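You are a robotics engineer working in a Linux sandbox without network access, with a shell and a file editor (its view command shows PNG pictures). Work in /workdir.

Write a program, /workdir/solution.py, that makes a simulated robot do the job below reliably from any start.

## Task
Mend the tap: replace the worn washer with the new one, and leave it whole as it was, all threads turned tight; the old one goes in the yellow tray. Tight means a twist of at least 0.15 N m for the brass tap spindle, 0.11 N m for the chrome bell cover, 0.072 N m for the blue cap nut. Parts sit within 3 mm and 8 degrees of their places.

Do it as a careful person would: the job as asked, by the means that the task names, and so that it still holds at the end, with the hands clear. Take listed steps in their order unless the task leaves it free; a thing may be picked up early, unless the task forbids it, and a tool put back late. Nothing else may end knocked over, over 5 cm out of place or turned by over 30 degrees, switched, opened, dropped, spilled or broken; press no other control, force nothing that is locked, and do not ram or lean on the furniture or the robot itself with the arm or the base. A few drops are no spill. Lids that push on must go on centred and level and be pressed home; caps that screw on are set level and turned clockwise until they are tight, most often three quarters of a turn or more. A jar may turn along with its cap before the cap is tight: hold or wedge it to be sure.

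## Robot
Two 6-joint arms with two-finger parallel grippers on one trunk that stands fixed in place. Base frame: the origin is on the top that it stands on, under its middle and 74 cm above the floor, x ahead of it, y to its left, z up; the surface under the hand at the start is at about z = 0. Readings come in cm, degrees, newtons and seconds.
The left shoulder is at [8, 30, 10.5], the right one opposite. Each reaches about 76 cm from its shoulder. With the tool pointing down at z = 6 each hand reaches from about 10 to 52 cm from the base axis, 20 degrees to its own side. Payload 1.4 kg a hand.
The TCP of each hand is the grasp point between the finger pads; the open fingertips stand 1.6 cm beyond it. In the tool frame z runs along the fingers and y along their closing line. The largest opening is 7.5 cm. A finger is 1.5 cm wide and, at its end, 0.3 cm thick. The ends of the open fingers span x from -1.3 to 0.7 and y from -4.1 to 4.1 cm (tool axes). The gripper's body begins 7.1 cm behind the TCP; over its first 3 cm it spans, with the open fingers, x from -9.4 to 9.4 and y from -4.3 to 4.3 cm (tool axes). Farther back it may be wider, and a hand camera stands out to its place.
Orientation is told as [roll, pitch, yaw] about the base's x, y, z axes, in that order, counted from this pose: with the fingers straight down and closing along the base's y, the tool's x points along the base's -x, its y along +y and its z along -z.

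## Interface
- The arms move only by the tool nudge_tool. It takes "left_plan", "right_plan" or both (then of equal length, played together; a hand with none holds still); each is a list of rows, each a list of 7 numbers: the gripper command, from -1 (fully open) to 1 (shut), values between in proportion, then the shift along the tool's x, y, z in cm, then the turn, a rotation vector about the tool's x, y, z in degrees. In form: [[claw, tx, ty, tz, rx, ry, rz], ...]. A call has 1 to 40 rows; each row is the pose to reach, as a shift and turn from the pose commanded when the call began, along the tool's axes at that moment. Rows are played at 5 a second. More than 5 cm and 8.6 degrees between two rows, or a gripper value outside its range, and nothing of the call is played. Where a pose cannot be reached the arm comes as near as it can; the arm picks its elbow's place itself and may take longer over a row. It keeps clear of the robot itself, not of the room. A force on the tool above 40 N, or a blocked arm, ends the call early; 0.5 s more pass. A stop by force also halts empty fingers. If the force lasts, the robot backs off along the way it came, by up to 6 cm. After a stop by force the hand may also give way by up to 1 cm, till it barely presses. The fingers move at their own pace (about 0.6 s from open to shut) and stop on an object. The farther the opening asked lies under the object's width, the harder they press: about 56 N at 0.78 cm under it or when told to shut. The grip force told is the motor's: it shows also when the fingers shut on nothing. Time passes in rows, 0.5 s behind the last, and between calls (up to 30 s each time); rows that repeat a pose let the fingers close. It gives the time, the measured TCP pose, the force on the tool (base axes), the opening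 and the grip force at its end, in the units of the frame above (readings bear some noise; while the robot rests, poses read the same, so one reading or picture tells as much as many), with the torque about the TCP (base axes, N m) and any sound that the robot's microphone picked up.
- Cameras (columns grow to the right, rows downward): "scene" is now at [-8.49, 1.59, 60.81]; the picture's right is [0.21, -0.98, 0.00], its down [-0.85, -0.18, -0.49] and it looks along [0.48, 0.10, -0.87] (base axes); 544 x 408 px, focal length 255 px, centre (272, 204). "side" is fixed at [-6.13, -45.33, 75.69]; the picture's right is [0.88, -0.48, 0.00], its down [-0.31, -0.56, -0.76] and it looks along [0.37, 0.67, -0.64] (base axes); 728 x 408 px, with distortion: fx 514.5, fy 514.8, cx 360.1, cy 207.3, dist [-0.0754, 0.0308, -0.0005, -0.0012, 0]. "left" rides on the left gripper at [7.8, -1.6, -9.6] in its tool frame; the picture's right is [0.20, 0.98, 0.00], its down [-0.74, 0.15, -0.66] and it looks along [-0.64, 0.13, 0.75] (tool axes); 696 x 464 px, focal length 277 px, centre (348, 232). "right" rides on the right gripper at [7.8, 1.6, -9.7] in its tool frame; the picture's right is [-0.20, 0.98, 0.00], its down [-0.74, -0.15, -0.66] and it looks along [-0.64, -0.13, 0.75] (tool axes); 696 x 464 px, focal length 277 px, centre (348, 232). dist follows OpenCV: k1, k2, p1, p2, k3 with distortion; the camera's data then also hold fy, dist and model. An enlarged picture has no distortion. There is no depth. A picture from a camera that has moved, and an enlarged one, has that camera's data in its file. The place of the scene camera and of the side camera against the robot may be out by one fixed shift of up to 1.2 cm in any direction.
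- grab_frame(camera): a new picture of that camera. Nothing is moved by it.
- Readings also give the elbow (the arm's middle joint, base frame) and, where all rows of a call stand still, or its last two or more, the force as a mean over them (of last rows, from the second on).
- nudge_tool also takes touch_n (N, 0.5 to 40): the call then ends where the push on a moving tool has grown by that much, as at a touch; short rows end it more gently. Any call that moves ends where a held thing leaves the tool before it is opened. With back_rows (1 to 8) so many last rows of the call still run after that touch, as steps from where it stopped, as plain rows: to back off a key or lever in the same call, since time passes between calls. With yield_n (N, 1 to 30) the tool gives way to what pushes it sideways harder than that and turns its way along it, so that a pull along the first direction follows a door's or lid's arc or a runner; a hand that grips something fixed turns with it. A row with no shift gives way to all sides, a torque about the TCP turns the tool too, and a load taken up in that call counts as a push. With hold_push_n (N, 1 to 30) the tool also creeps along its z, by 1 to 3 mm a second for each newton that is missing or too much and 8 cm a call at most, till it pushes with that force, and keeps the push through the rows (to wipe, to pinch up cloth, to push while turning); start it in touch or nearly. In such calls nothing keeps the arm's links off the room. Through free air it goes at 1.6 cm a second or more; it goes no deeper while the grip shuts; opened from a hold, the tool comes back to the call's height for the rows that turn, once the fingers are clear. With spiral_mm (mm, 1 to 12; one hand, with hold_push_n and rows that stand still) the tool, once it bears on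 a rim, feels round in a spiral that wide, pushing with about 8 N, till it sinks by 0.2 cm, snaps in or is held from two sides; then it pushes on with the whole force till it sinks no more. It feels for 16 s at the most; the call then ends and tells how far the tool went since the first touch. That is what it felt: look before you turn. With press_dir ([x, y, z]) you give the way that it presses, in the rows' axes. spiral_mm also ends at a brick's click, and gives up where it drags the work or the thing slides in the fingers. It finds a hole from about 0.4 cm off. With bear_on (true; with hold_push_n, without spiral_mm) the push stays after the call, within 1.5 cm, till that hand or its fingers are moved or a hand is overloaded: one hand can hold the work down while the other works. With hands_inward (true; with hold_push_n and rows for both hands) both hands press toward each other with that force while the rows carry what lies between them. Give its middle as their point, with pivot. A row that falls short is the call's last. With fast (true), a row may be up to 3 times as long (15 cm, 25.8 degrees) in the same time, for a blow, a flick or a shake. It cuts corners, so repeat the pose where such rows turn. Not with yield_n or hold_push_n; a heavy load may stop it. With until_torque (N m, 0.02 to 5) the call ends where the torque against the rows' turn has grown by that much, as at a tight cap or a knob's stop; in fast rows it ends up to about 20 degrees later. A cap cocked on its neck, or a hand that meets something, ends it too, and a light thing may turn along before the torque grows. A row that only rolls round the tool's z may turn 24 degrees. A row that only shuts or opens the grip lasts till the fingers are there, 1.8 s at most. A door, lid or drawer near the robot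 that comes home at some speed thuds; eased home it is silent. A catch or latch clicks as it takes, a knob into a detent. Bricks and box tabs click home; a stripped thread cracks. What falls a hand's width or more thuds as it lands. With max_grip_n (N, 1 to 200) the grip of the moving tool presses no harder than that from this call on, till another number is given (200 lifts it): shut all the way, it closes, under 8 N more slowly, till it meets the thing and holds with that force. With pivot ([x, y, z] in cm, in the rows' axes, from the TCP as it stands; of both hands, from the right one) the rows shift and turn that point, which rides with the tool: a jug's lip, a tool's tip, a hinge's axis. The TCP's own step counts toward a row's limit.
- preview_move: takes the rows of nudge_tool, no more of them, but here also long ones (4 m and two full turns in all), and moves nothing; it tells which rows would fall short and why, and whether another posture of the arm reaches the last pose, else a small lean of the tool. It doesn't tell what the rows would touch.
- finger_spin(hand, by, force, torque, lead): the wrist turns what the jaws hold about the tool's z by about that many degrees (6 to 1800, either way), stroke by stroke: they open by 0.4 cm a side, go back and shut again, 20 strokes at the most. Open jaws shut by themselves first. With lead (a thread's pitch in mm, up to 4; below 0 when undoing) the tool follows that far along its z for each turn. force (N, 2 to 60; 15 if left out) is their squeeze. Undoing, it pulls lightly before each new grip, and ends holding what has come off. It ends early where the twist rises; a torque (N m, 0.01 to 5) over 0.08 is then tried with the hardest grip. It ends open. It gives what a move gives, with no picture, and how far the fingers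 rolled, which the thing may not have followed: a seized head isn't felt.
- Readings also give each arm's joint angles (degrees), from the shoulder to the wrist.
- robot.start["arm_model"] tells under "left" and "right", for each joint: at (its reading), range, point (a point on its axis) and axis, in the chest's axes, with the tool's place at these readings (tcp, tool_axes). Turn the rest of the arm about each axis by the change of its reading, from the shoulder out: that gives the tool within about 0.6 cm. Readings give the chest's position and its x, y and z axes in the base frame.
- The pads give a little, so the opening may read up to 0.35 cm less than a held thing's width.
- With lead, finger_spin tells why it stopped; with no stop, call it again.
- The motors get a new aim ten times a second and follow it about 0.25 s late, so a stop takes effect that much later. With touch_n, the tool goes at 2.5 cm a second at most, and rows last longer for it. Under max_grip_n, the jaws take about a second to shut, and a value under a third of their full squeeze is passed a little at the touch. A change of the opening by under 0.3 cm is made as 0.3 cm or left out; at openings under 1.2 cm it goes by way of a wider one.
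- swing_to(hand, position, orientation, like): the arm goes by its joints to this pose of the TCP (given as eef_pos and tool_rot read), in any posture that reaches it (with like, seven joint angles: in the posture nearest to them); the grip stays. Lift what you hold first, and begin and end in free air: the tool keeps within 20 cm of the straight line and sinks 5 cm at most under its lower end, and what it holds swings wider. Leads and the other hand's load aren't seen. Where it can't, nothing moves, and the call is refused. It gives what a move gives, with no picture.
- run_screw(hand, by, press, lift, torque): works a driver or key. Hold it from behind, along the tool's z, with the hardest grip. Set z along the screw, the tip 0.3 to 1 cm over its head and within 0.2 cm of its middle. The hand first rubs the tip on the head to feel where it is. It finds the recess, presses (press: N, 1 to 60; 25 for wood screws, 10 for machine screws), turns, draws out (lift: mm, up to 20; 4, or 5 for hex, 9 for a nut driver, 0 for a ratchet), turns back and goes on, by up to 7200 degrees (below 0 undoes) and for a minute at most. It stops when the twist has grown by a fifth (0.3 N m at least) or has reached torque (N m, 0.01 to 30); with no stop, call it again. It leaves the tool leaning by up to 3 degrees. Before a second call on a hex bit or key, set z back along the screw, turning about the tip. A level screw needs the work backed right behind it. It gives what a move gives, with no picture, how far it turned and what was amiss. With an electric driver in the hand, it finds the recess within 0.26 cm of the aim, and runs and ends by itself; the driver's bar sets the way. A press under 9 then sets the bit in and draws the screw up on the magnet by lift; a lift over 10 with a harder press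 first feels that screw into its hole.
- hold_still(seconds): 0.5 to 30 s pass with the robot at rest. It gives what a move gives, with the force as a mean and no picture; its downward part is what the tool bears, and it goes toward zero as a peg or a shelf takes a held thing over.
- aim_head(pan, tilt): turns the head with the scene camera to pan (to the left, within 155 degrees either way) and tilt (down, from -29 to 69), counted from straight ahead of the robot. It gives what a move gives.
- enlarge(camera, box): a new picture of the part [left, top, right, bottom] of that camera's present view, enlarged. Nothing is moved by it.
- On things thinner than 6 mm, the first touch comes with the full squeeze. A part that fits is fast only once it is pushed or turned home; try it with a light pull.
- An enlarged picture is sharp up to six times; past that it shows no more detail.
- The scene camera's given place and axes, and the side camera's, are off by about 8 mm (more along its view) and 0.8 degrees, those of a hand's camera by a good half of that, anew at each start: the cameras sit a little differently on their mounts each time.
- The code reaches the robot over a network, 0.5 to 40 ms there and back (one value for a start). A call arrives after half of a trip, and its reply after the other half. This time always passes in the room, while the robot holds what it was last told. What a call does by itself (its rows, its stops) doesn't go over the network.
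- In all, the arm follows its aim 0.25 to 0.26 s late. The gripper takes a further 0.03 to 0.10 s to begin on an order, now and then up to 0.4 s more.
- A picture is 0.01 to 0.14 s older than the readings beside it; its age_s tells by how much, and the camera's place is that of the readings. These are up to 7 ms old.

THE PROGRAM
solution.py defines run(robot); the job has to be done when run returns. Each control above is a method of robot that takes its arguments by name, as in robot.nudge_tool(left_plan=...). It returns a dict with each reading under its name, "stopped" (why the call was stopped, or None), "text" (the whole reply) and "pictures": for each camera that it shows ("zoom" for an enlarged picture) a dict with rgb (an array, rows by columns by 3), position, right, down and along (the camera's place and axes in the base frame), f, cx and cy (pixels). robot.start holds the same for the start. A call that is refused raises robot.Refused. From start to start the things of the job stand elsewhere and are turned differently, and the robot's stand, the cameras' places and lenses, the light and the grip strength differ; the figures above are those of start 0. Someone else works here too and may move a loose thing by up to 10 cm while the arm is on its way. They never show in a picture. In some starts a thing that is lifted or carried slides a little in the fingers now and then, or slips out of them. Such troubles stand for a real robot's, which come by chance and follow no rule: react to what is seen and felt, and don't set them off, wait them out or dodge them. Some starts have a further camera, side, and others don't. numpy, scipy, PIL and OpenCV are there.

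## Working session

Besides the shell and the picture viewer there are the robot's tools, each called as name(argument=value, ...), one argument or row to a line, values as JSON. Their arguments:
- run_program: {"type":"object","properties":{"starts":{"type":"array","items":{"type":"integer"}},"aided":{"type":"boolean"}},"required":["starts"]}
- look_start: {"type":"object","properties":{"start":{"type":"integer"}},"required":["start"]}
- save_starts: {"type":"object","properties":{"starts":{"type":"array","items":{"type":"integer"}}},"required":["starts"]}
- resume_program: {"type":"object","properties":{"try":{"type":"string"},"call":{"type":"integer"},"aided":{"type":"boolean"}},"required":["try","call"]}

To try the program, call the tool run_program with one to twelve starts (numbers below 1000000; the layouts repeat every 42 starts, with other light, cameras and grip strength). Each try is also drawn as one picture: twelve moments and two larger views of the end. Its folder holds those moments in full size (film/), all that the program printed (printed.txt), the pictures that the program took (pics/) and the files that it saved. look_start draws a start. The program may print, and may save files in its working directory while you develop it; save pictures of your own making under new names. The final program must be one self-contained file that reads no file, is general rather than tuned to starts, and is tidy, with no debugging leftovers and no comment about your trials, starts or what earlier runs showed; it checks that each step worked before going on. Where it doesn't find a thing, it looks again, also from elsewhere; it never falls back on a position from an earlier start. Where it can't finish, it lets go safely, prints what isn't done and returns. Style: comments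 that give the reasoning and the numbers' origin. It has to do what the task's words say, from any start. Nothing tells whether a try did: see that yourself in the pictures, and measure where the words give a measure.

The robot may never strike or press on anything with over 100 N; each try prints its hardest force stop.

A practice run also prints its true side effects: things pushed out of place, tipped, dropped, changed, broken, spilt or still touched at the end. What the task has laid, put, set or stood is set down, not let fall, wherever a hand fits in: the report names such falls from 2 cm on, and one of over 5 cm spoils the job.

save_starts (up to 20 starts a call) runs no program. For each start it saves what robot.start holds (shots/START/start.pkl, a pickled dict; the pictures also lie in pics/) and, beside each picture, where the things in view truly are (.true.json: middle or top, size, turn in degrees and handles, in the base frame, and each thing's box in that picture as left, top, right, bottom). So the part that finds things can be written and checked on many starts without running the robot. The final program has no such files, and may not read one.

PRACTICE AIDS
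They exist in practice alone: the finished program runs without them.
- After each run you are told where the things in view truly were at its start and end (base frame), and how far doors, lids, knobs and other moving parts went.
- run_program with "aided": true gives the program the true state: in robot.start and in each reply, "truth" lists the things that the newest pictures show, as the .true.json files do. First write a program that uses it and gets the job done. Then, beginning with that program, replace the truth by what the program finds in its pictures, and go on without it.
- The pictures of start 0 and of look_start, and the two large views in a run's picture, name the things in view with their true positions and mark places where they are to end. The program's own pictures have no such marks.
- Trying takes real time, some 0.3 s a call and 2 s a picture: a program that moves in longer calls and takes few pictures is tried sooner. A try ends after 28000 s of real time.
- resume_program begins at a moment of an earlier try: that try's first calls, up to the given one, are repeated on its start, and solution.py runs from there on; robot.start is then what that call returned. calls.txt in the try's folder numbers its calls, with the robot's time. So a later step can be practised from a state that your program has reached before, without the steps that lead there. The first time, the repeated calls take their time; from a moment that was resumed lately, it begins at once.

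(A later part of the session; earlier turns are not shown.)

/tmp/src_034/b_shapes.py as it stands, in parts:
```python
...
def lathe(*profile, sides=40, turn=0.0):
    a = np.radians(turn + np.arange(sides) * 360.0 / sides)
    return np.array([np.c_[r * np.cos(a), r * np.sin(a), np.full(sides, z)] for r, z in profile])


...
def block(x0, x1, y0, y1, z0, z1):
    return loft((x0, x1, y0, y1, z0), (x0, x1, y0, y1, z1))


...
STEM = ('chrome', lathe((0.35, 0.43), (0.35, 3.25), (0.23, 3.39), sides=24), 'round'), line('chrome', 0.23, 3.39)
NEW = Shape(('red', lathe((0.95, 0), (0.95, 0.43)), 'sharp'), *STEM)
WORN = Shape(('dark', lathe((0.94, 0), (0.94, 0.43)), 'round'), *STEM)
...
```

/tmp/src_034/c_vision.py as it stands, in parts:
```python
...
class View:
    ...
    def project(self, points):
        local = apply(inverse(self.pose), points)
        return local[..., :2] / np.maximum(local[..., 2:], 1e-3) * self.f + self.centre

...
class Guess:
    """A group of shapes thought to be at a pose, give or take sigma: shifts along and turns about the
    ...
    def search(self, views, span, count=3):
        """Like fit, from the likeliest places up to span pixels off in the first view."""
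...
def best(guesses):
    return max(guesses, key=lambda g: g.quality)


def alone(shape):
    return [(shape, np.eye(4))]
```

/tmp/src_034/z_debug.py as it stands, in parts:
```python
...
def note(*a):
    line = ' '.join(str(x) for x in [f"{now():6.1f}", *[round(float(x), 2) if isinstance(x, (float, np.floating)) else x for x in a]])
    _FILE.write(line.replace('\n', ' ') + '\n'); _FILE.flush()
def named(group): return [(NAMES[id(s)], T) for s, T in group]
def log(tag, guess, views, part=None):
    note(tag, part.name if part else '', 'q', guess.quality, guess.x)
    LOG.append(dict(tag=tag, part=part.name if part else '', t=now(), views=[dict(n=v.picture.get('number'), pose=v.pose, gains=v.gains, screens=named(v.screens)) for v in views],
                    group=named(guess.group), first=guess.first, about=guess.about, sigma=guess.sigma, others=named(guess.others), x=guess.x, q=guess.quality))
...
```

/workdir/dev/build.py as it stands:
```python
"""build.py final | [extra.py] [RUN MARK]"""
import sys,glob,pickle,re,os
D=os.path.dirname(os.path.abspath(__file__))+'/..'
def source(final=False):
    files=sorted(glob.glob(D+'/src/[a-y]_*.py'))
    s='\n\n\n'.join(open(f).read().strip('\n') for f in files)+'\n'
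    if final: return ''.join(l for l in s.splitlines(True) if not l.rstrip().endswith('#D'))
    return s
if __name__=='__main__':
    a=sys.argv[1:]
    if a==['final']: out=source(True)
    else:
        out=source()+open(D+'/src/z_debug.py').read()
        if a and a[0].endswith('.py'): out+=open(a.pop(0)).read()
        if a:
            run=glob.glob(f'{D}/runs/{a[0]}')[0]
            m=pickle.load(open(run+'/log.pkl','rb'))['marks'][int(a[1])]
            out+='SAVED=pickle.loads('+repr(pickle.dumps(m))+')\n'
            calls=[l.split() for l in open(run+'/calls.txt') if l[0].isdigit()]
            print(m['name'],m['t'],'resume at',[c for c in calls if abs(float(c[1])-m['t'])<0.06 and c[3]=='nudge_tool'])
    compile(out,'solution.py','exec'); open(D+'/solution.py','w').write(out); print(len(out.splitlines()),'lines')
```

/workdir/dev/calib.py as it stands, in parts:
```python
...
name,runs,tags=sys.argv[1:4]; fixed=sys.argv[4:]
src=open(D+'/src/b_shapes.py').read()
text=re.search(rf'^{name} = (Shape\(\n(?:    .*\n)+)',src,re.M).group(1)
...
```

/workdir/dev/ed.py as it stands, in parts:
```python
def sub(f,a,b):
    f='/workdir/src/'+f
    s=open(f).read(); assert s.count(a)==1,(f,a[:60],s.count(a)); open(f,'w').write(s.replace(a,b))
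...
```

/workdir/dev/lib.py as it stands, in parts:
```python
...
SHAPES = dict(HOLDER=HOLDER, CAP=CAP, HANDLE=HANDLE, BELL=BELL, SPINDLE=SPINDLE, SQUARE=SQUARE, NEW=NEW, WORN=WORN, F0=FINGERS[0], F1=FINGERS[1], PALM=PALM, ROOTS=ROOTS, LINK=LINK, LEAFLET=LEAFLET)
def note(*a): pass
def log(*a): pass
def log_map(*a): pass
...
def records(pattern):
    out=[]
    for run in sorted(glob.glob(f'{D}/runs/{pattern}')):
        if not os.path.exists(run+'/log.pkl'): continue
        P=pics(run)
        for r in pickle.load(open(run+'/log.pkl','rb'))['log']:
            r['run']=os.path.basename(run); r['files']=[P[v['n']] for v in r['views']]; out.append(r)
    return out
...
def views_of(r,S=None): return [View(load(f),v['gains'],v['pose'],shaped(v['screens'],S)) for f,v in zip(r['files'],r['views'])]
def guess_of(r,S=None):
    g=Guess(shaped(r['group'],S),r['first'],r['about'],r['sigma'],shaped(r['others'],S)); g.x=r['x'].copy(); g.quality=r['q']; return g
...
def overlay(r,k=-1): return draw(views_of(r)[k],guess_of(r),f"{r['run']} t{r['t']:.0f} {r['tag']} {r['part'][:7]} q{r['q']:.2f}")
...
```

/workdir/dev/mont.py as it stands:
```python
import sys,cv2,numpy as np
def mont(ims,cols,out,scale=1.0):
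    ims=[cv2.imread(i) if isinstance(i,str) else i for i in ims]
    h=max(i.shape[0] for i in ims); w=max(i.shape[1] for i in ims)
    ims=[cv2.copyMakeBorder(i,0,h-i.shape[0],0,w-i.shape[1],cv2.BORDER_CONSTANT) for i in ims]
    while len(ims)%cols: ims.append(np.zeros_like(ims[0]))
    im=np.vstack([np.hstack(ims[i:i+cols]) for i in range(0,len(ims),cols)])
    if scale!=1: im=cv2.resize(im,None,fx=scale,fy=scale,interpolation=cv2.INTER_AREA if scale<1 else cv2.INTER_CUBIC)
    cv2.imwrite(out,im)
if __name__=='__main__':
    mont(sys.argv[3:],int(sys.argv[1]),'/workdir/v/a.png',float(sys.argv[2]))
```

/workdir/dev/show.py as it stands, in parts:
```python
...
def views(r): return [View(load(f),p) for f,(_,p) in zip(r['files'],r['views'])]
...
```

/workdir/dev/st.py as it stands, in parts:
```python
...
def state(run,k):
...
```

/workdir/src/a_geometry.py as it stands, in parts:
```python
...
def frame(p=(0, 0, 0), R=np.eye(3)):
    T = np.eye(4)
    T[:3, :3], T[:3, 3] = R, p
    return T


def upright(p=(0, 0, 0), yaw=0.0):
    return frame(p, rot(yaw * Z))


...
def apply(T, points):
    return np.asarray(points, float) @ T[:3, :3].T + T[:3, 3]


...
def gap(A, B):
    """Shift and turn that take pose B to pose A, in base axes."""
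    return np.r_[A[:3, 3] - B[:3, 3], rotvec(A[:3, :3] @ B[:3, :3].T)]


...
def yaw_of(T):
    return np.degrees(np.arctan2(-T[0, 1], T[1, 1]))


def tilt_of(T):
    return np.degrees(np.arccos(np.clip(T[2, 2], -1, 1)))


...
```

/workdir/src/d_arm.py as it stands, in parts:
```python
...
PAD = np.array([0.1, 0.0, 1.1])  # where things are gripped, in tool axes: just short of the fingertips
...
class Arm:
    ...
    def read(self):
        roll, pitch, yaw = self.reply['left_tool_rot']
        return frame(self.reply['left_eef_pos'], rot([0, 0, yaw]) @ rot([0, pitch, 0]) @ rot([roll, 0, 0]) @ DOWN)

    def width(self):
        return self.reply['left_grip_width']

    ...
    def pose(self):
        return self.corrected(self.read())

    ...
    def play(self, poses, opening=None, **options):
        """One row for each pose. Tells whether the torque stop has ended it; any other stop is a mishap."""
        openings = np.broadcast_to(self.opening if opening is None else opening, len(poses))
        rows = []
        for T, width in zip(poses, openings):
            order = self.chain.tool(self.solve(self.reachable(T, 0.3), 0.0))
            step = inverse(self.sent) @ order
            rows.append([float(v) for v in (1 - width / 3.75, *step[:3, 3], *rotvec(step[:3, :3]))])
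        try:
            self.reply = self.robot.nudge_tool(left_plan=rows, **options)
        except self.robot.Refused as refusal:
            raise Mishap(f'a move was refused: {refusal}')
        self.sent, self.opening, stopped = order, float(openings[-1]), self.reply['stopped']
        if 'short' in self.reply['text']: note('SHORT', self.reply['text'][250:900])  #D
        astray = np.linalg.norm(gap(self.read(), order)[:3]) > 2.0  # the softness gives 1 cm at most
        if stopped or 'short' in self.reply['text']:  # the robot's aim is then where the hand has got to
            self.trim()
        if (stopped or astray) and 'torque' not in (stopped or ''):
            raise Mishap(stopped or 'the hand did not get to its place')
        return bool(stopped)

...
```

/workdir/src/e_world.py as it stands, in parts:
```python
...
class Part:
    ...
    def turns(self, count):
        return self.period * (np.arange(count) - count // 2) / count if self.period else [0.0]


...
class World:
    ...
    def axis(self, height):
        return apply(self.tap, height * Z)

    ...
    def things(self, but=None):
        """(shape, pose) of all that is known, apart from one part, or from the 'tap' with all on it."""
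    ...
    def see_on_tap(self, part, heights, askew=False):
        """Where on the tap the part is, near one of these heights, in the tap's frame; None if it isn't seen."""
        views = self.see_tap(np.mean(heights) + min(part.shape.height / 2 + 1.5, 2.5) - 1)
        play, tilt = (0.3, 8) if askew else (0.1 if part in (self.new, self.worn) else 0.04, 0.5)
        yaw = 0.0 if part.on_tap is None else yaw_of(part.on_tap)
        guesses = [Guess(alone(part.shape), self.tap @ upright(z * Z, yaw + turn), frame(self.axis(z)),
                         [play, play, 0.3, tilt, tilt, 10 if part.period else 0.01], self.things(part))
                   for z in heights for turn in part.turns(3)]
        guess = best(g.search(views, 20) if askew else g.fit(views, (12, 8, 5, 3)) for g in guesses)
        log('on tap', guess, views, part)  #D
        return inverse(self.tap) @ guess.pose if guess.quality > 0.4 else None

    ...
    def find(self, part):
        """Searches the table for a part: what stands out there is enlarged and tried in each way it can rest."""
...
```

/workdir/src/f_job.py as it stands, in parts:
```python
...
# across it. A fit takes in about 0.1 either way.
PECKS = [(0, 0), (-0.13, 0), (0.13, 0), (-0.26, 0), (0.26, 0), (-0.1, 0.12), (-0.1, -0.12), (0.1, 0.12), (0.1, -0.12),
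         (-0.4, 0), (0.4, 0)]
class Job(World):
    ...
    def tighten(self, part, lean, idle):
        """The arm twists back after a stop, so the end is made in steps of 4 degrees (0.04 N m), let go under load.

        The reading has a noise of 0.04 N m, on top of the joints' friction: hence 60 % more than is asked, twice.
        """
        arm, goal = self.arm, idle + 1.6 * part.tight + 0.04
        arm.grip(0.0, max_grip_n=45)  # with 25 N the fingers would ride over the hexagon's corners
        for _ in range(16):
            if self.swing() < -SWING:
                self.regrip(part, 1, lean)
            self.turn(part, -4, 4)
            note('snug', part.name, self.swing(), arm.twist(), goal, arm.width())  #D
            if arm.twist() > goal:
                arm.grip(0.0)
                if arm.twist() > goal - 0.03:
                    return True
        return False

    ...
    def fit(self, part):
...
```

```bash
cd /workdir && cat > /tmp/e5.py <<'E'
import sys; sys.path.insert(0,'dev')
from ed import *
block('e_world.py',"        guesses = [Guess(alone(part.shape), self.tap @ upright(z * Z, yaw + turn)","        log('on tap'",'''        starts = [(alone(part.shape), self.tap @ upright(z * Z, yaw + turn), frame(self.axis(z)),
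                   [play, play, 0.3, tilt, tilt, 10 if part.period else 0.01], self.things(part))
                  for z in heights for turn in part.turns(3)]
        guess = best([Guess(*start).fit(views, (12, 8, 5, 3)) for start in starts]
                     + [Guess(*start).search(order, 20) for start in starts for order in (views, views[::-1])])
''')
sub('e_world.py',"play, tilt = (0.3, 8) if askew else (0.1 if part in (self.new, self.worn) else 0.04, 0.5)","play, tilt = (0.3, 8) if askew else (0.12, 1.5) if part in (self.new, self.worn) else (0.04, 0.5)")
sub('b_shapes.py',"lathe((0.95, 0), (0.95, 0.43)), 'sharp')","lathe((0.962, 0), (0.962, 0.43)), 'sharp')")
sub('f_job.py',"PECKS = [(0, 0), (-0.13, 0), (0.13, 0), (-0.26, 0), (0.26, 0),","PECKS = [(0, 0), (-0.13, 0), (0.13, 0), (-0.26, 0), (0.26, 0),")
sub('f_job.py',"hence 60 % more than is asked, twice.","hence 80 % more than is asked, twice.")
sub('f_job.py',"idle + 1.6 * part.tight + 0.04","idle + 1.8 * part.tight + 0.04")
E
python3 /tmp/e5.py; cat > dev/evtap.py <<'E'
"""replays see_on_tap's fits"""
from st import *
from multiprocessing import Pool
job=state('036_start54',3)
R=[r for r in records('03[67]*') if r['tag']=='on tap' and r['sigma'][0]<0.2]
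def one(r):
    part=[p for p in job.parts if p.name==r['part']][0]; vs=views_of(r); g0=guess_of(r)
    sig=r['sigma'].copy()
    if 'washer' in r['part']: sig[:2]=0.12; sig[3:5]=1.5
    st=(g0.group,g0.first,g0.about,sig,g0.others); t=time.time()
    g=best([Guess(*st).fit(vs,(12,8,5,3))]+[Guess(*st).search(o,20) for o in (vs,vs[::-1])])
    return r['part'],r['q'],g.quality,r['x'][2],g.x[2],np.abs(g.x[:2]).max(),time.time()-t
cv2.setNumThreads(1)
with Pool(2) as p: o=p.map(one,R)
for n in sorted({x[0] for x in o}):
    a=np.array([x[1:] for x in o if x[0]==n]); print(n,len(a),'q old',np.percentile(a[:,0],[0,10,50]),'new',np.percentile(a[:,1],[0,10,50]),'|dz| max',np.abs(a[:,2]).max().round(2),np.abs(a[:,3]).max().round(2),'xy',a[:,4].max().round(2),'t',a[:,5].mean().round(2))
E
OMP_NUM_THREADS=1 OPENBLAS_NUM_THREADS=1 python3 dev/evtap.py
```

```text
bell cover 37 q old [0.61 0.83 0.87] new [0.62 0.83 0.87] |dz| max 0.06 0.06 xy 0.02 t 0.48
cap nut 36 q old [0.5  0.66 0.75] new [0.57 0.67 0.76] |dz| max 0.18 0.08 xy 0.01 t 0.27
handle 32 q old [0.77 0.82 0.87] new [0.78 0.82 0.88] |dz| max 0.04 0.04 xy 0.03 t 0.42
new washer 23 q old [0.35 0.35 0.85] new [0.77 0.78 0.85] |dz| max 0.15 0.14 xy 0.07 t 0.38
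spindle 36 q old [0.46 0.52 0.7 ] new [0.49 0.53 0.72] |dz| max 0.09 0.08 xy 0.02 t 0.36
worn washer 16 q old [0.68 0.84 0.9 ] new [0.71 0.84 0.89] |dz| max 0.08 0.08 xy 0.02 t 0.36
```

```bash
cd /workdir && sed -i 's/^P_DROP = .*/P_DROP = 0.35/' dev/x2.py && python3 dev/build.py dev/x2.py && cp -r src /tmp/src_038
```

```text
1801 lines
```

run_program(
  starts=[55,58,72,73,74,75,77,78],
  aided=true,
)

```text
start 55: the program ran to its end; ended at 957 s after 590 calls; force stops 0; side effects: none; picture: runs/038_start55/film.png
truly, at the start (base frame, cm): tap in its holder middle [38.8, 8.1, 3.6], turned -155.0 degrees; new washer middle [44.3, 30.1, 2.2], turned -133.0 degrees; chrome cross handle middle [38.9, 7.9, 12.7], turned -155.0 degrees; chrome bell cover middle [38.9, 7.9, 8.6], turned -155.0 degrees; blue cap nut middle [38.9, 7.9, 14.2], turned -155.0 degrees; canilla scrap top [23.8, -8.8, 0.4], turned -141.0 degrees; grey parts tray middle [52.9, 29.0, 0.9], turned -133.0 degrees; tap leaflet middle [54.4, -6.4, 13.3], turned -133.0 degrees; yellow tray middle [23.8, -8.8, 0.9], turned -141.0 degrees
truly, at the end (base frame, cm): tap in its holder middle [38.8, 8.1, 3.6], turned -155.0 degrees; new washer middle [38.9, 8.0, 7.3], turned -171.0 degrees; chrome cross handle middle [38.9, 7.9, 12.7], turned 177.0 degrees; brass tap spindle middle [38.9, 7.9, 10.2], turned -94.0 degrees; chrome bell cover middle [38.9, 7.9, 8.6], turned -156.0 degrees; blue cap nut middle [38.9, 7.9, 14.2], turned -107.0 degrees; worn washer middle [23.6, -7.8, 2.1], turned 174.0 degrees; canilla scrap top [23.8, -8.8, 0.4], turned -141.0 degrees; grey parts tray middle [52.9, 29.0, 0.9], turned -133.0 degrees; yellow tray middle [23.8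, -8.8, 0.9], turned -141.0 degrees; tap leaflet middle [54.4, -6.4, 13.3], turned -133.0 degrees
Trying again: injected drop.
Trying again: stopped in row 13 (left hand): the held thing left the tool; the commanded pose is now the measured one.
Trying again: injected drop.
Trying again: injected drop.
The tap is mended.

start 58: the program ran to its end; ended at 1064 s after 641 calls; force stops 0; side effects: none; picture: runs/038_start58/film.png
truly, at the start (base frame, cm): tap in its holder middle [38.8, 10.4, 3.6], turned -49.0 degrees; new washer middle [30.1, 29.2, 2.2], turned -94.0 degrees; chrome cross handle middle [38.9, 10.5, 12.7], turned -49.0 degrees; chrome bell cover middle [38.9, 10.5, 8.6], turned -49.0 degrees; blue cap nut middle [38.9, 10.5, 14.2], turned -49.0 degrees; canilla scrap top [35.3, -7.0, 0.4], turned -91.0 degrees; grey parts tray middle [37.5, 33.7, 0.9], turned -94.0 degrees; yellow tray middle [35.3, -7.0, 0.9], turned -91.0 degrees; tap leaflet middle [63.5, 9.5, 13.3], turned -90.0 degrees
truly, at the end (base frame, cm): tap in its holder middle [38.8, 10.4, 3.6], turned -49.0 degrees; new washer middle [39.0, 10.4, 7.3], turned -124.0 degrees; chrome cross handle middle [38.9, 10.5, 12.7], turned -168.0 degrees; brass tap spindle middle [38.9, 10.5, 10.2], turned 102.0 degrees; chrome bell cover middle [38.9, 10.5, 8.6], turned 42.0 degrees; blue cap nut middle [38.9, 10.5, 14.2], turned 33.0 degrees; worn washer middle [35.1, -6.6, 2.1], turned -66.0 degrees; canilla scrap top [35.3, -7.1, 0.4], turned -90.0 degrees; grey parts tray middle [37.5, 33.7, 0.9], turned -94.0 degrees; yellow tray middle [35.3, -7.1, 0.9], turned -90.0 degrees
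Trying again: injected drop.
Trying again: the spindle is not where it was.
Trying again: injected drop.
Trying again: injected drop.
The tap is mended.

start 72: the program ran to its end; ended at 558 s after 357 calls; force stops 1, the hardest at 40 N; side effects: canilla spindle is still touched; picture: runs/038_start72/film.png
truly, at the start (base frame, cm): tap in its holder middle [39.9, 17.5, 3.6], turned -81.0 degrees; new washer middle [30.6, 36.1, 2.2], turned -89.0 degrees; chrome cross handle middle [40.1, 17.5, 12.7], turned -81.0 degrees; brass tap spindle middle [40.1, 17.5, 10.2], turned -81.0 degrees; chrome bell cover middle [40.1, 17.5, 8.6], turned -81.0 degrees; blue cap nut middle [40.1, 17.5, 14.2], turned -81.0 degrees; canilla scrap top [30.3, -1.2, 0.4], turned -74.0 degrees; grey parts tray middle [37.5, 41.3, 0.9], turned -89.0 degrees; tap leaflet middle [62.8, 17.1, 13.3], turned -92.0 degrees; yellow tray middle [30.3, -1.2, 0.9], turned -74.0 degrees
truly, at the end (base frame, cm): tap in its holder middle [39.9, 17.5, 3.6], turned -81.0 degrees; new washer middle [40.1, 17.5, 7.3], turned -122.0 degrees; chrome cross handle middle [27.4, 23.8, 0.6], turned -60.0 degrees; brass tap spindle middle [32.1, 10.3, 1.6], turned 67.0 degrees; chrome bell cover middle [41.3, 3.4, 2.4], turned -44.0 degrees; blue cap nut middle [26.7, 10.1, 0.9], turned -70.0 degrees; worn washer middle [29.8, -0.4, 2.1], turned -111.0 degrees; canilla scrap top [30.3, -1.2, 0.4], turned -74.0 degrees; yellow tray middle [30.3, -1.2, 0.9], turned -74.0 degrees; tap leaflet middle [62.8, 17.1, 13.3], turned -92.0 degrees; grey parts tray middle [37.5, 41.3, 0.9], turned -89.0 degrees
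Trying again: injected drop.
Trying again: the fingers missed the spindle.
Trying again: the hand did not get to its place.
Trying again: the hand did not get to its place.
Trying again: the hand did not get to its place.
Trying again: stopped in row 2 (left hand): the force on the tool passed its limit at 40 N (the readings are from after the stop); the commanded pose is now the measured one.
Trying again: the hand did not get to its place.
Trying again: the hand did not get to its place.
Giving up: the hand did not get to its place. Not done: fit the spindle; fit the bell cover; fit the handle; fit the cap nut; take the hand away.
Trying again: the hand did not get to its place.
Trying again: the hand did not get to its place.
Trying again: the hand did not get to its place.
Trying again: the hand did not get to its place.
Trying again: the hand did not get to its place.
Trying again: the hand did not get to its place.
Trying again: the hand did not get to its place.
Trying again: the hand did not get to its place.
The hand could not be taken clear: the hand did not get to its place.

start 73: the program ran to its end; ended at 1364 s after 796 calls; force stops 0; side effects: none; picture: runs/038_start73/film.png
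truly, at the start (base frame, cm): tap in its holder middle [38.3, 19.1, 3.6], turned -125.0 degrees; new washer middle [30.7, 39.2, 2.2], turned -79.0 degrees; chrome cross handle middle [38.5, 19.0, 12.7], turned -125.0 degrees; brass tap spindle middle [38.5, 19.0, 10.2], turned -125.0 degrees; chrome bell cover middle [38.5, 19.0, 8.6], turned -125.0 degrees; blue cap nut middle [38.5, 19.0, 14.2], turned -125.0 degrees; canilla scrap top [35.2, -10.7, 0.4], turned -110.0 degrees; grey parts tray middle [36.6, 45.5, 0.9], turned -79.0 degrees; yellow tray middle [35.2, -10.7, 0.9], turned -110.0 degrees; tap leaflet middle [63.5, 19.5, 13.3], turned -90.0 degrees
truly, at the end (base frame, cm): tap in its holder middle [38.3, 19.1, 3.6], turned -125.0 degrees; new washer middle [38.5, 19.0, 7.3], turned -117.0 degrees; chrome cross handle middle [38.5, 19.0, 12.7], turned 92.0 degrees; brass tap spindle middle [38.5, 19.0, 10.2], turned -4.0 degrees; chrome bell cover middle [38.5, 19.0, 8.6], turned -148.0 degrees; blue cap nut middle [38.5, 19.0, 14.2], turned 152.0 degrees; worn washer middle [34.4, -10.3, 2.1], turned -161.0 degrees; canilla scrap top [35.4, -11.2, 0.4], turned -111.0 degrees; grey parts tray middle [36.6, 45.5, 0.9], turned -79.0 degrees; yellow tray middle [35.4, -11.2, 0.9], turned -111.0 degrees; tap leaflet middle [63.5, 19.5, 13.3], turned -90.0 degrees
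Trying again: injected drop.
Trying again: injected drop.
Trying again: injected drop.
Trying again: stopped in row 4 (left hand): the held thing left the tool; the commanded pose is now the measured one.
Trying again: injected drop.
Trying again: injected drop.
Trying again: the fingers missed the cap nut.
The tap is mended.

start 74: the program ran to its end; ended at 964 s after 583 calls; force stops 0; side effects: none; picture: runs/038_start74/film.png
truly, at the start (base frame, cm): tap in its holder middle [36.4, 9.0, 3.6], turned -52.0 degrees; new washer middle [26.7, 29.3, 2.2], turned -89.0 degrees; chrome cross handle middle [36.6, 9.1, 12.7], turned -52.0 degrees; chrome bell cover middle [36.6, 9.1, 8.6], turned -52.0 degrees; blue cap nut middle [36.6, 9.1, 14.2], turned -52.0 degrees; canilla scrap top [31.8, -18.2, 0.4], turned -79.0 degrees; grey parts tray middle [33.6, 34.4, 0.9], turned -89.0 degrees; yellow tray middle [31.8, -18.2, 0.9], turned -79.0 degrees; tap leaflet middle [58.5, 9.5, 13.3], turned -90.0 degrees
truly, at the end (base frame, cm): tap in its holder middle [36.4, 9.0, 3.6], turned -52.0 degrees; new washer middle [36.5, 9.2, 7.3], turned -62.0 degrees; chrome cross handle middle [36.5, 9.1, 12.7], turned -51.0 degrees; brass tap spindle middle [36.6, 9.1, 10.2], turned 39.0 degrees; chrome bell cover middle [36.6, 9.1, 8.6], turned 40.0 degrees; blue cap nut middle [36.6, 9.1, 14.2], turned 13.0 degrees; worn washer middle [31.7, -17.4, 2.1], turned -76.0 degrees; canilla scrap top [31.8, -18.2, 0.4], turned -79.0 degrees; grey parts tray middle [33.6, 34.4, 0.9], turned -89.0 degrees; yellow tray middle [31.8, -18.2, 0.9], turned -79.0 degrees; tap leaflet middle [58.5, 9.5, 13.3], turned -90.0 degrees
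Trying again: injected drop.
Trying again: injected drop.
Trying again: injected drop.
The tap is mended.

start 75: the program ran to its end; ended at 909 s after 570 calls; force stops 0; side effects: none; picture: runs/038_start75/film.png
truly, at the start (base frame, cm): tap in its holder middle [24.4, 16.8, 3.6], turned -45.0 degrees; new washer middle [31.1, 37.8, 2.2], turned -83.0 degrees; chrome cross handle middle [24.5, 16.9, 12.7], turned -45.0 degrees; chrome bell cover middle [24.5, 16.9, 8.6], turned -45.0 degrees; blue cap nut middle [24.5, 16.9, 14.2], turned -45.0 degrees; canilla scrap top [40.9, -8.7, 0.4], turned -63.0 degrees; grey parts tray middle [37.4, 43.6, 0.9], turned -83.0 degrees; yellow tray middle [40.9, -8.7, 0.9], turned -63.0 degrees; tap leaflet middle [63.5, 19.5, 13.3], turned -90.0 degrees
truly, at the end (base frame, cm): tap in its holder middle [24.4, 16.8, 3.6], turned -45.0 degrees; new washer middle [24.5, 17.0, 7.3], turned -165.0 degrees; chrome cross handle middle [31.4, 4.2, 0.6], turned -91.0 degrees; brass tap spindle middle [24.5, 16.9, 10.2], turned 167.0 degrees; chrome bell cover middle [14.7, -25.6, 2.0], turned -2.0 degrees; blue cap nut middle [18.3, 4.4, 0.9], turned -42.0 degrees; worn washer middle [40.4, -7.8, 2.1], turned -56.0 degrees; canilla scrap top [40.9, -8.7, 0.4], turned -63.0 degrees; grey parts tray middle [37.4, 43.6, 0.9], turned -83.0 degrees; yellow tray middle [40.9, -8.7, 0.9], turned -63.0 degrees; tap leaflet middle [63.5, 19.5, 13.3], turned -90.0 degrees
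Trying again: injected drop.
Trying again: injected drop.
Trying again: stopped in row 3 (left hand): the held thing left the tool; the commanded pose is now the measured one.
Trying again: injected drop.
Trying again: injected drop.
Trying again: injected drop.
Trying again: a place is out of reach.
Trying again: injected drop.
Giving up: the bell cover is out of reach. Not done: fit the bell cover; fit the handle; fit the cap nut; take the hand away.

start 77: the program ran to its end; ended at 1130 s after 677 calls; force stops 0; side effects: none; picture: runs/038_start77/film.png
truly, at the start (base frame, cm): tap in its holder middle [38.4, 12.0, 3.6], turned -64.0 degrees; new washer middle [30.8, 31.3, 2.2], turned -84.0 degrees; chrome cross handle middle [38.5, 12.1, 12.7], turned -64.0 degrees; chrome bell cover middle [38.5, 12.1, 8.6], turned -64.0 degrees; blue cap nut middle [38.5, 12.1, 14.2], turned -64.0 degrees; canilla scrap top [40.0, -11.5, 0.4], turned -101.0 degrees; grey parts tray middle [37.2, 37.0, 0.9], turned -84.0 degrees; yellow tray middle [40.0, -11.5, 0.9], turned -101.0 degrees; tap leaflet middle [63.0, 13.5, 13.3], turned -91.0 degrees
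truly, at the end (base frame, cm): tap in its holder middle [38.4, 12.0, 3.6], turned -64.0 degrees; new washer middle [38.5, 12.0, 7.3], turned -124.0 degrees; chrome cross handle middle [38.5, 12.1, 12.7], turned -93.0 degrees; brass tap spindle middle [38.5, 12.1, 10.2], turned -2.0 degrees; chrome bell cover middle [38.5, 12.1, 8.6], turned -85.0 degrees; blue cap nut middle [38.5, 12.1, 14.2], turned -8.0 degrees; worn washer middle [39.4, -10.7, 2.1], turned -85.0 degrees; canilla scrap top [40.0, -11.5, 0.4], turned -101.0 degrees; grey parts tray middle [37.2, 37.1, 0.9], turned -84.0 degrees; yellow tray middle [40.0, -11.5, 0.9], turned -101.0 degrees; tap leaflet middle [63.0, 13.5, 13.3], turned -91.0 degrees
Trying again: injected drop.
Trying again: the fingers missed the handle.
Trying again: injected drop.
Trying again: injected drop.
Trying again: injected drop.
Trying again: the handle is not where it was.
The tap is mended.

start 78: the program ran to its end; ended at 1684 s after 1107 calls; force stops 0; side effects: none; picture: runs/038_start78/film.png
truly, at the start (base frame, cm): tap in its holder middle [40.1, 19.6, 3.6], turned -81.0 degrees; new washer middle [31.9, 42.8, 2.2], turned -90.0 degrees; chrome cross handle middle [40.3, 19.6, 12.7], turned -81.0 degrees; brass tap spindle middle [40.3, 19.6, 10.2], turned -81.0 degrees; chrome bell cover middle [40.3, 19.6, 8.6], turned -81.0 degrees; blue cap nut middle [40.3, 19.6, 14.2], turned -81.0 degrees; canilla scrap top [35.5, -2.4, 0.4], turned -90.0 degrees; grey parts tray middle [38.9, 47.8, 0.9], turned -90.0 degrees; tap leaflet middle [63.5, 24.5, 13.3], turned -90.0 degrees; yellow tray middle [35.5, -2.4, 0.9], turned -90.0 degrees
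truly, at the end (base frame, cm): tap in its holder middle [40.1, 19.6, 3.6], turned -81.0 degrees; new washer middle [40.2, 19.7, 7.3], turned -133.0 degrees; chrome cross handle middle [40.3, 19.7, 12.7], turned -49.0 degrees; brass tap spindle middle [40.3, 19.6, 10.2], turned 40.0 degrees; chrome bell cover middle [40.3, 19.6, 8.6], turned -54.0 degrees; blue cap nut middle [40.3, 19.6, 14.2], turned -11.0 degrees; worn washer middle [34.9, -1.2, 2.1], turned -51.0 degrees; canilla scrap top [35.5, -2.4, 0.4], turned -90.0 degrees; grey parts tray middle [38.9, 47.8, 0.9], turned -90.0 degrees; tap leaflet middle [63.5, 24.5, 13.3], turned -90.0 degrees; yellow tray middle [35.5, -2.4, 0.9], turned -90.0 degrees
Trying again: injected drop.
Trying again: injected drop.
Trying again: injected drop.
Trying again: injected drop.
Trying again: injected drop.
Trying again: injected drop.
Trying again: the cap nut does not take its thread.
Trying again: the cap nut does not take its thread.
Trying again: stopped in row 22 (left hand): the held thing left the tool; the commanded pose is now the measured one.
The tap is mended.
```

```bash
cd /workdir
awk '/DROPPED spindle/{f=1} f' runs/038_start72/out.txt | cut -c1-260 | head -34; grep -A16 "^3[0-9][0-9] 5[12]" runs/038_start72/calls.txt | head -0; python3 - <<'E'
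import sys; sys.path.insert(0,'dev')
from lib import *
import glob
F=sorted(glob.glob('runs/038_start72/film/*.png'))[-1:]
ims=[overlay(r,k) for r in records('038_start72') if r['tag']=='loose' and r['t']>490 for k in (0,1)][-2:]
ims+=[cv2.resize(cv2.imread(f),(696,464)) for f in F]
mont(ims,3,'v/a.png',0.7)
E
```

```text
 481.2 DROPPED spindle 8 13 [36.09 16.27 10.95]
 481.2 MARK 8 mishap injected drop
 485.6 tap  q 0.76 [ 0.    0.09  0.01 -0.37 -0.01  0.02]
 485.6 on tap spindle q 0.17 [-0.02  0.18 -0.07 -4.59  0.01 -0.34]
 485.6 suspects spindle scene [(array([32.89, 12.47]), 13.3), (array([33.49,  3.67]), 10.2), (array([27.29,  2.47]), 7.3), (array([35.69, -4.53]), 6.9), (array([29.29, -6.33]), 5.1)]
 485.6 find spindle q 0.78 [ 1.65 -0.11  0.   -0.81  0.83  2.82]
 485.6    TRUE spindle ([33.0, 11.3, 0.9], 100, 136.0)
 485.6    CHECK spindle err [-0.01 -0.02 -0.11] true [-2.74 -9.02  0.9 ] tilt 99.85 100 at [33.0, 11.3, 0.9] yaw 35.96 -143.0
 495.4 loose spindle q 0.63 [ -0.03   0.01   0.04  -0.24   0.38 -11.88]
 504.3 closed spindle 0.0
 504.3 MARK 9 mishap the fingers missed the spindle
 505.4 MARK 10 mishap the hand did not get to its place
 506.6 MARK 11 mishap the hand did not get to its place
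 507.7 MARK 12 mishap the hand did not get to its place
 507.7 STOP stopped in row 2 (left hand): the force on the tool passed its limit at 40 N (the readings are from after the stop); the
 508.8 MARK 13 mishap stopped in row 2 (left hand): the force on the tool passed its limit at 40 N (the readings are from after the stop); the commanded pose is now the measured one
 515.5 loose spindle q 0.61 [ 0.05 -0.03 -0.05 -0.14 -0.18  0.24]
 520.6 loose spindle q 0.6 [-0.01 -0.02  0.02 -0.21 -0.01 11.68]
 525.5 loose spindle q 0.63 [ -0.     0.    -0.01  -0.99   0.07 -11.8 ]
 534.9 closed spindle 1.05
 536.2 MARK 14 mishap the hand did not get to its place
 537.6 pull -0.72
 538.5 MARK 15 mishap the hand did not get to its place
 538.5 GAVE UP the hand did not get to its place
 540.1 pull -0.51
 541.0 MARK 16 mishap the hand did not get to its place
 542.6 pull -0.48
 543.5 MARK 17 mishap the hand did not get to its place
 545.0 pull -0.54
 546.0 MARK 18 mishap the hand did not get to its place
 547.5 pull -0.58
 548.5 MARK 19 mishap the hand did not get to its place
 550.0 pull -0.5
 551.0 MARK 20 mishap the hand did not get to its place
```

View /workdir/v/a.png

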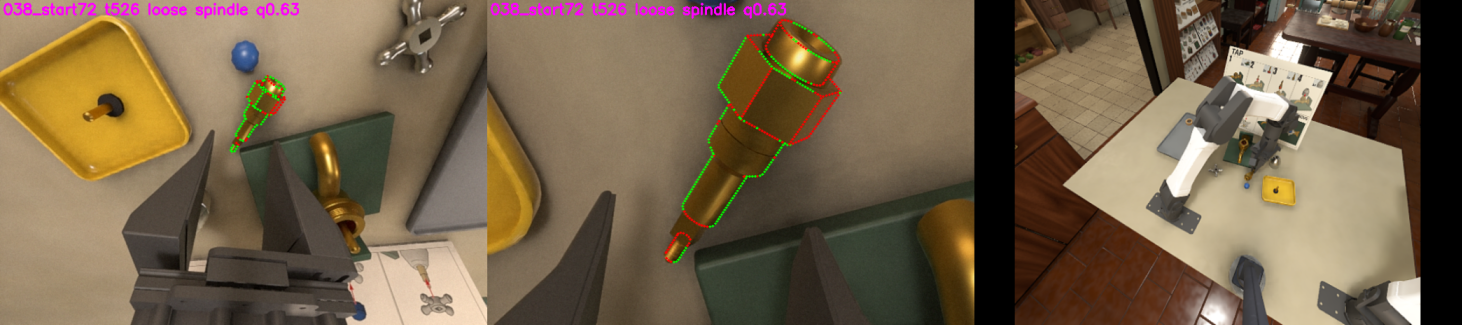

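```bash
cd /workdir && awk '$2>=495 && $2<=540' runs/038_start72/calls.txt | cut -c1-220 | head -40
```

```text
311 495.4 s nudge_tool
312 495.4 s grab_frame
313 495.5 s enlarge
314 498.5 s nudge_tool
315 499.5 s nudge_tool
316 500.6 s nudge_tool
317 501.8 s nudge_tool
318 504.3 s nudge_tool
319 505.4 s nudge_tool
320 506.6 s nudge_tool
321 507.7 s nudge_tool
322 508.8 s nudge_tool
323 509.9 s nudge_tool
324 511.9 s nudge_tool
325 515.5 s nudge_tool
326 515.5 s grab_frame
327 515.7 s enlarge
328 520.6 s nudge_tool
329 520.6 s grab_frame
330 520.7 s enlarge
331 525.5 s nudge_tool
332 525.5 s grab_frame
333 525.7 s enlarge
334 529.1 s nudge_tool
335 530.1 s nudge_tool
336 531.2 s nudge_tool
337 532.4 s nudge_tool
338 534.9 s nudge_tool
339 536.2 s nudge_tool
340 537.6 s nudge_tool
341 538.5 s nudge_tool
```

```bash
cd /workdir && cat > /tmp/e6.py <<'E'
import sys; sys.path.insert(0,'dev')
from ed import *
sub('d_arm.py',"        if 'short' in self.reply['text']: note('SHORT', self.reply['text'][250:900])  #D\n","        trace(self, order, len(rows))  #D\n")
sub('z_debug.py',"def named(group)",'''_MOVES = open('moves.txt', 'w')
def trace(arm, order, n):
    r = arm.reply; tail = r['text'][r['text'].find('left_elbow'):].split(']', 1)[-1].replace('\\n', ' ')
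    if 'short' in r['text']: note('SHORT', tail[:400])
    T = arm.pose()
    _MOVES.write(f"{r['time_s']} n{n} pad {apply(T, PAD)} yaw {yaw_of(T):.0f} gap {gap(arm.read(), order)} F {r['left_contact_force']} w {arm.width()} q {r['left_joint angles']} {tail[:300]}\\n"); _MOVES.flush()
def named(group)''')
sub('../dev/lib.py',"def note(*a): pass","def note(*a): pass\ndef trace(*a): pass")
E
python3 /tmp/e6.py; python3 dev/build.py 038_start72 8
```

```text
mishap 481.2 resume at [['302', '481.2', 's', 'nudge_tool']]
1775 lines
```

```bash
cd /workdir && awk '/fit the bell/{f=1} f' runs/038_start75/out.txt | grep -v "find bell.* q 0.[0-4]" | cut -c1-200 | head -40; echo; awk '/fit the cap/{f=1} f' runs/038_start78/out.txt | grep -v "slid\|tap  q\|pull\|stroke\|align" | cut -c1-150 | head -50
```

```text
 840.7 MARK 14 fit the bell cover 
 848.1 loose bell cover q 0.79 [ 0.05 -0.08  0.1  -0.27  0.5   0.  ]
 858.0 loose bell cover q 0.71 [ 0.02 -0.01 -0.07  0.07  0.16  0.  ]
 868.0 loose bell cover q 0.81 [-0.    0.   -0.   -0.02 -0.    0.  ]
 868.0 MARK 15 mishap a place is out of reach
 881.1 loose bell cover q 0.77 [ 0.02 -0.02 -0.09  0.18  0.16  0.  ]
 889.6 closed bell cover 4.22
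 890.7 held bell cover q 0.87 [-0.    0.03  0.01 -0.62  0.24  0.  ]
 890.7    CHECK bell cover err [ 0.01 -0.21  0.64] true [ 29.77 -15.97   4.7 ] tilt 1.67 0 at [12.3, -14.6, 4.7] yaw -101.14 160.0
 890.7 hold [-0.04  0.05 -0.27] -13.29 12
 890.7 site bell cover [19.28 -3.54  0.  ] 0 0
 893.3 DROPPED bell cover 3 22 [ 11.83 -14.58  15.38]
 893.3 MARK 16 mishap injected drop
 895.9 suspects bell cover scene [(array([ 14.83, -27.18]), 21.6), (array([-3.97, -6.98]), 15.6), (array([ 11.03, -24.18]), 14.2), (array([ 12.43, -32.58]), 13.9), (array([-10.57,   2.22]), 12.9)]
 895.9 find bell cover q 0.62 [ 1.17 -0.83 -0.03 -0.    0.23 -6.64]
 895.9    TRUE bell cover ([14.7, -25.6, 2.0], 111, -2.0)
 895.9    CHECK bell cover err [ 0.16  0.05 -0.15] true [ 40.45 -16.3    2.  ] tilt 112.23 111 at [14.7, -25.6, 2.0] yaw 157.83 43.0
 895.9 GAVE UP the bell cover is out of reach
 908.9 cpu 126.66

 995.3 MARK 16 fit the cap nut 
1001.1 loose cap nut q 0.88 [ 0.01 -0.04 -0.04 -0.03  0.04 -0.  ]
1001.1 bore 0.94
1009.3 closed cap nut 2.06
1010.4 held cap nut q 0.64 [ 0.01  0.05  0.21  0.03 -0.07  0.  ]
1010.4    CHECK cap nut err [ 0.55 -0.4   0.33] true [ -1.09 -26.75   3.7 ] tilt 0.45 90 at [15.2, 10.3, 3.7] yaw -136.55 -46.0
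1010.4 hold [-0.04  0.08 -0.22] 11.94 12
1014.7 held cap nut q 0.61 [-0.21 -0.03  0.2  -0.03 -0.08  0.  ]
1020.7 held cap nut q 0.66 [-0.06  0.03  0.08  0.04  0.27  0.  ]
1023.5 held cap nut q 0.63 [-0.05 -0.04  0.02  0.07  0.08  0.  ]
1032.5 TRY thread cap nut (0, 0) 14.29 14.26
1040.3 held cap nut q 0.63 [ 0.    0.    0.    0.05  0.06 -0.  ]
1042.1 held cap nut q 0.63 [-0.01 -0.   -0.01  0.   -0.02  0.  ]
1051.0 TRY thread cap nut (-0.13, 0) 14.24 14.23
1058.9 held cap nut q 0.68 [ 0.04  0.   -0.02  0.01  0.08  0.  ]
1064.6 TRY thread cap nut (0.13, 0) 14.24 14.24
1071.3 held cap nut q 0.64 [-0.04  0.    0.03  0.02  0.05 -0.  ]
1075.3 held cap nut q 0.63 [ 0.02  0.03 -0.01  0.08  0.15  0.  ]
1083.1 TRY thread cap nut (-0.26, 0) 14.25 14.23
1090.9 held cap nut q 0.66 [-0.01 -0.03  0.    0.03  0.1   0.  ]
1093.8 held cap nut q 0.65 [ 0.   -0.   -0.01  0.03  0.15 -0.  ]
1099.5 TRY thread cap nut (0.26, 0) 14.25 14.23
1107.4 held cap nut q 0.65 [-0.02  0.01  0.02 -0.07  0.11  0.  ]
1111.4 held cap nut q 0.65 [ 0.    0.04 -0.01 -0.02 -0.35 -0.  ]
1119.2 TRY thread cap nut (-0.1, 0.12) 14.21 14.22
1127.0 held cap nut q 0.65 [-0.02 -0.04  0.02  0.1   0.21  0.  ]
1131.1 held cap nut q 0.61 [-0.   -0.02 -0.01  0.05  0.06  0.  ]
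1137.8 TRY thread cap nut (-0.1, -0.12) 14.29 14.27
1145.6 held cap nut q 0.67 [ 0.02  0.02  0.   -0.11  0.16  0.  ]
1149.7 held cap nut q 0.67 [-0.   -0.    0.   -0.16  0.1   0.  ]
1157.5 TRY thread cap nut (0.1, 0.12) 14.32 14.3
1164.2 held cap nut q 0.7 [-0.03  0.01  0.03 -0.09  0.08 -0.  ]
1167.0 held cap nut q 0.66 [-0.03 -0.01  0.01 -0.11  0.1   0.  ]
1176.0 TRY thread cap nut (0.1, -0.12) 14.32 14.3
1182.7 held cap nut q 0.67 [-0.02 -0.01  0.01 -0.04  0.1  -0.  ]
1186.6 held cap nut q 0.68 [ 0.02  0.01 -0.01  0.01  0.11 -0.  ]
1194.3 TRY thread cap nut (-0.4, 0) 14.29 14.27
1202.2 held cap nut q 0.68 [-0.02  0.    0.   -0.05  0.02 -0.  ]
1206.2 held cap nut q 0.59 [-0.    0.01 -0.02  0.03  0.01 -0.  ]
1215.1 TRY thread cap nut (0.4, 0) 14.33 14.34
1216.8 MARK 17 mishap the cap nut does not take its thread
1219.6 site cap nut [46.13  6.82  0.  ] 0 0
1223.9 held cap nut q 0.73 [ 0.06 -0.02 -0.01 -0.05  0.23  0.  ]
1230.0 landed [-0.05 -0.06  0.33 -0.42 -0.3  -0.16] [ 0.01  0.06  1.39 -0.22 -0.34  0.1 ]
1230.9 stood 0.8 13.72
1233.2 loose cap nut q 0.84 [-0.01 -0.02 -0.02 -0.01  0.03  0.  ]
1233.2 bore 0.88
1233.2    CHECK cap nut err [ 0.24 -0.18  0.04] true [11.61 -7.74  1.  ] tilt 0.08 90 at [46.5, 7.1, 1.0] yaw -98.88 -9.0
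1237.4 loose cap nut q 0.84 [ 0.    0.    0.01 -0.    0.06  0.  ]
1237.4 bore 0.84
```

```bash
cd /workdir && grep "cap nut" runs/038_start78/out.txt | grep "find\|TRUE\|loose\|DROPPED\|CHECK" | cut -c1-150 | head -14; python3 - <<'E'
import sys; sys.path.insert(0,'dev')
from lib import *
def crop(r,half=90):
    v=views_of(r)[-1]; g=guess_of(r); c=v.project(apply(g.pose,[0,0,0.9])).astype(int)
    h=int(2.0*v.f/np.linalg.norm(v.pose[:3,3]-g.pose[:3,3]))
    im=np.pad(np.asarray(v.picture['rgb'])[:,:,::-1],((300,300),(300,300),(0,0)))
    o=cv2.resize(im[c[1]+300-h:c[1]+300+h,c[0]+300-h:c[0]+300+h],(240,240),interpolation=cv2.INTER_CUBIC)
    cv2.putText(o,f"{r['tag']} {r['t']:.0f} q{r['q']:.2f} t{tilt_of(g.pose):.0f}",(2,16),0,.5,(255,0,255),1); return o
R=[r for r in records('038_start78') if r['part']=='cap nut' and r['tag'] in('find','loose') and r['q']>0.5]
R+=[r for r in records('038_start78') if r['part']=='cap nut' and r['tag']=='held' and 1005<r['t']<1021]
mont([crop(r) for r in R][:18],6,'v/a.png',1.0)
E
```

```text
 160.6 DROPPED cap nut 11 13 [46.22  6.19  2.22]
 163.8 find cap nut q 1.0 [ 0.24  0.05 -0.01  0.   -0.41 -0.06]
 163.8    TRUE cap nut ([46.2, 6.9, 0.9], 0, -53.0)
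 163.8    CHECK cap nut err [-0.18 -0.31  0.06] true [11.46 -8.05  0.9 ] tilt 89.59 0 at [46.2, 6.9, 0.9] yaw -87.2 28.0
 170.0 loose cap nut q 0.79 [-0.01  0.   -0.01  0.   -0.65  0.66]
 211.0    CHECK cap nut err [ 0.05 -0.49  0.69] true [ -0.72 -26.73   1.  ] tilt 0.0 90 at [15.3, 10.1, 1.0] yaw -136.97 -46.0
1001.1 loose cap nut q 0.88 [ 0.01 -0.04 -0.04 -0.03  0.04 -0.  ]
1010.4    CHECK cap nut err [ 0.55 -0.4   0.33] true [ -1.09 -26.75   3.7 ] tilt 0.45 90 at [15.2, 10.3, 3.7] yaw -136.55 -46.0
1233.2 loose cap nut q 0.84 [-0.01 -0.02 -0.02 -0.01  0.03  0.  ]
1233.2    CHECK cap nut err [ 0.24 -0.18  0.04] true [11.61 -7.74  1.  ] tilt 0.08 90 at [46.5, 7.1, 1.0] yaw -98.88 -9.0
1237.4 loose cap nut q 0.84 [ 0.    0.    0.01 -0.    0.06  0.  ]
1246.5    CHECK cap nut err [ 0.08 -0.18  0.22] true [11.63 -7.64  3.8 ] tilt 0.31 90 at [46.6, 7.2, 3.8] yaw -98.82 -9.0
1478.3 find cap nut q 1.0 [ 0.13  0.1  -0.04 -0.01  0.01  0.  ]
1478.3    TRUE cap nut ([34.9, 31.7, 0.9], 180, -114.0)
```

View /workdir/v/a.png

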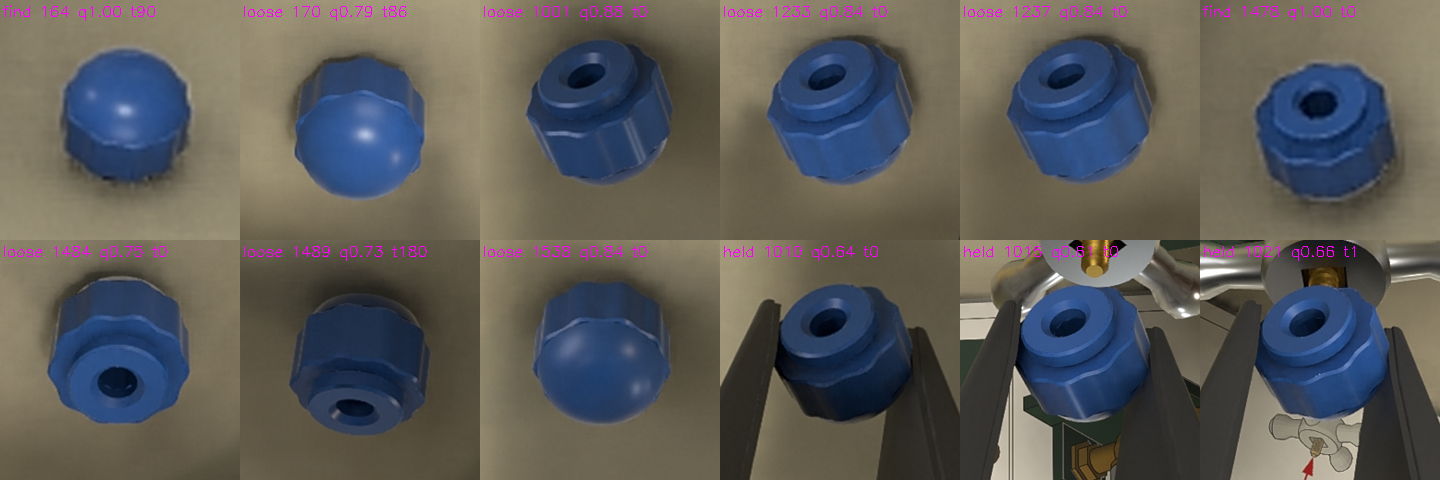

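resume_program(
  try="038_start72",
  call=302,
  aided=true,
)

```text
start 72: the program ran to its end; ended at 570 s after 57 calls; force stops 0; side effects: none; picture: runs/039_start72/film.png
truly, at the start (base frame, cm): tap in its holder middle [39.9, 17.5, 3.6], turned -81.0 degrees; new washer middle [30.6, 36.1, 2.2], turned -89.0 degrees; chrome cross handle middle [40.1, 17.5, 12.7], turned -81.0 degrees; brass tap spindle middle [40.1, 17.5, 10.2], turned -81.0 degrees; chrome bell cover middle [40.1, 17.5, 8.6], turned -81.0 degrees; blue cap nut middle [40.1, 17.5, 14.2], turned -81.0 degrees; canilla scrap top [30.3, -1.2, 0.4], turned -74.0 degrees; grey parts tray middle [37.5, 41.3, 0.9], turned -89.0 degrees; tap leaflet middle [62.8, 17.1, 13.3], turned -92.0 degrees; yellow tray middle [30.3, -1.2, 0.9], turned -74.0 degrees
truly, at the end (base frame, cm): tap in its holder middle [39.9, 17.5, 3.6], turned -81.0 degrees; new washer middle [40.1, 17.5, 7.3], turned -122.0 degrees; chrome cross handle middle [27.4, 23.8, 0.6], turned -60.0 degrees; brass tap spindle middle [33.9, 12.0, 0.9], turned 112.0 degrees; chrome bell cover middle [41.3, 3.4, 2.4], turned -44.0 degrees; blue cap nut middle [27.4, 10.9, 0.9], turned -44.0 degrees; worn washer middle [29.8, -0.4, 2.1], turned -111.0 degrees; canilla scrap top [30.3, -1.2, 0.4], turned -74.0 degrees; grey parts tray middle [37.5, 41.3, 0.9], turned -89.0 degrees; tap leaflet middle [62.8, 17.1, 13.3], turned -92.0 degrees; yellow tray middle [30.3, -1.2, 0.9], turned -74.0 degrees
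Trying again: the fingers missed the spindle.
Trying again: the hand did not get to its place.
Trying again: the fingers missed the spindle.
Trying again: the hand did not get to its place.
Trying again: the fingers missed the spindle.
Trying again: the hand did not get to its place.
Trying again: the fingers missed the spindle.
Trying again: the hand did not get to its place.
Giving up: the hand did not get to its place. Not done: fit the spindle; fit the bell cover; fit the handle; fit the cap nut; take the hand away.
```

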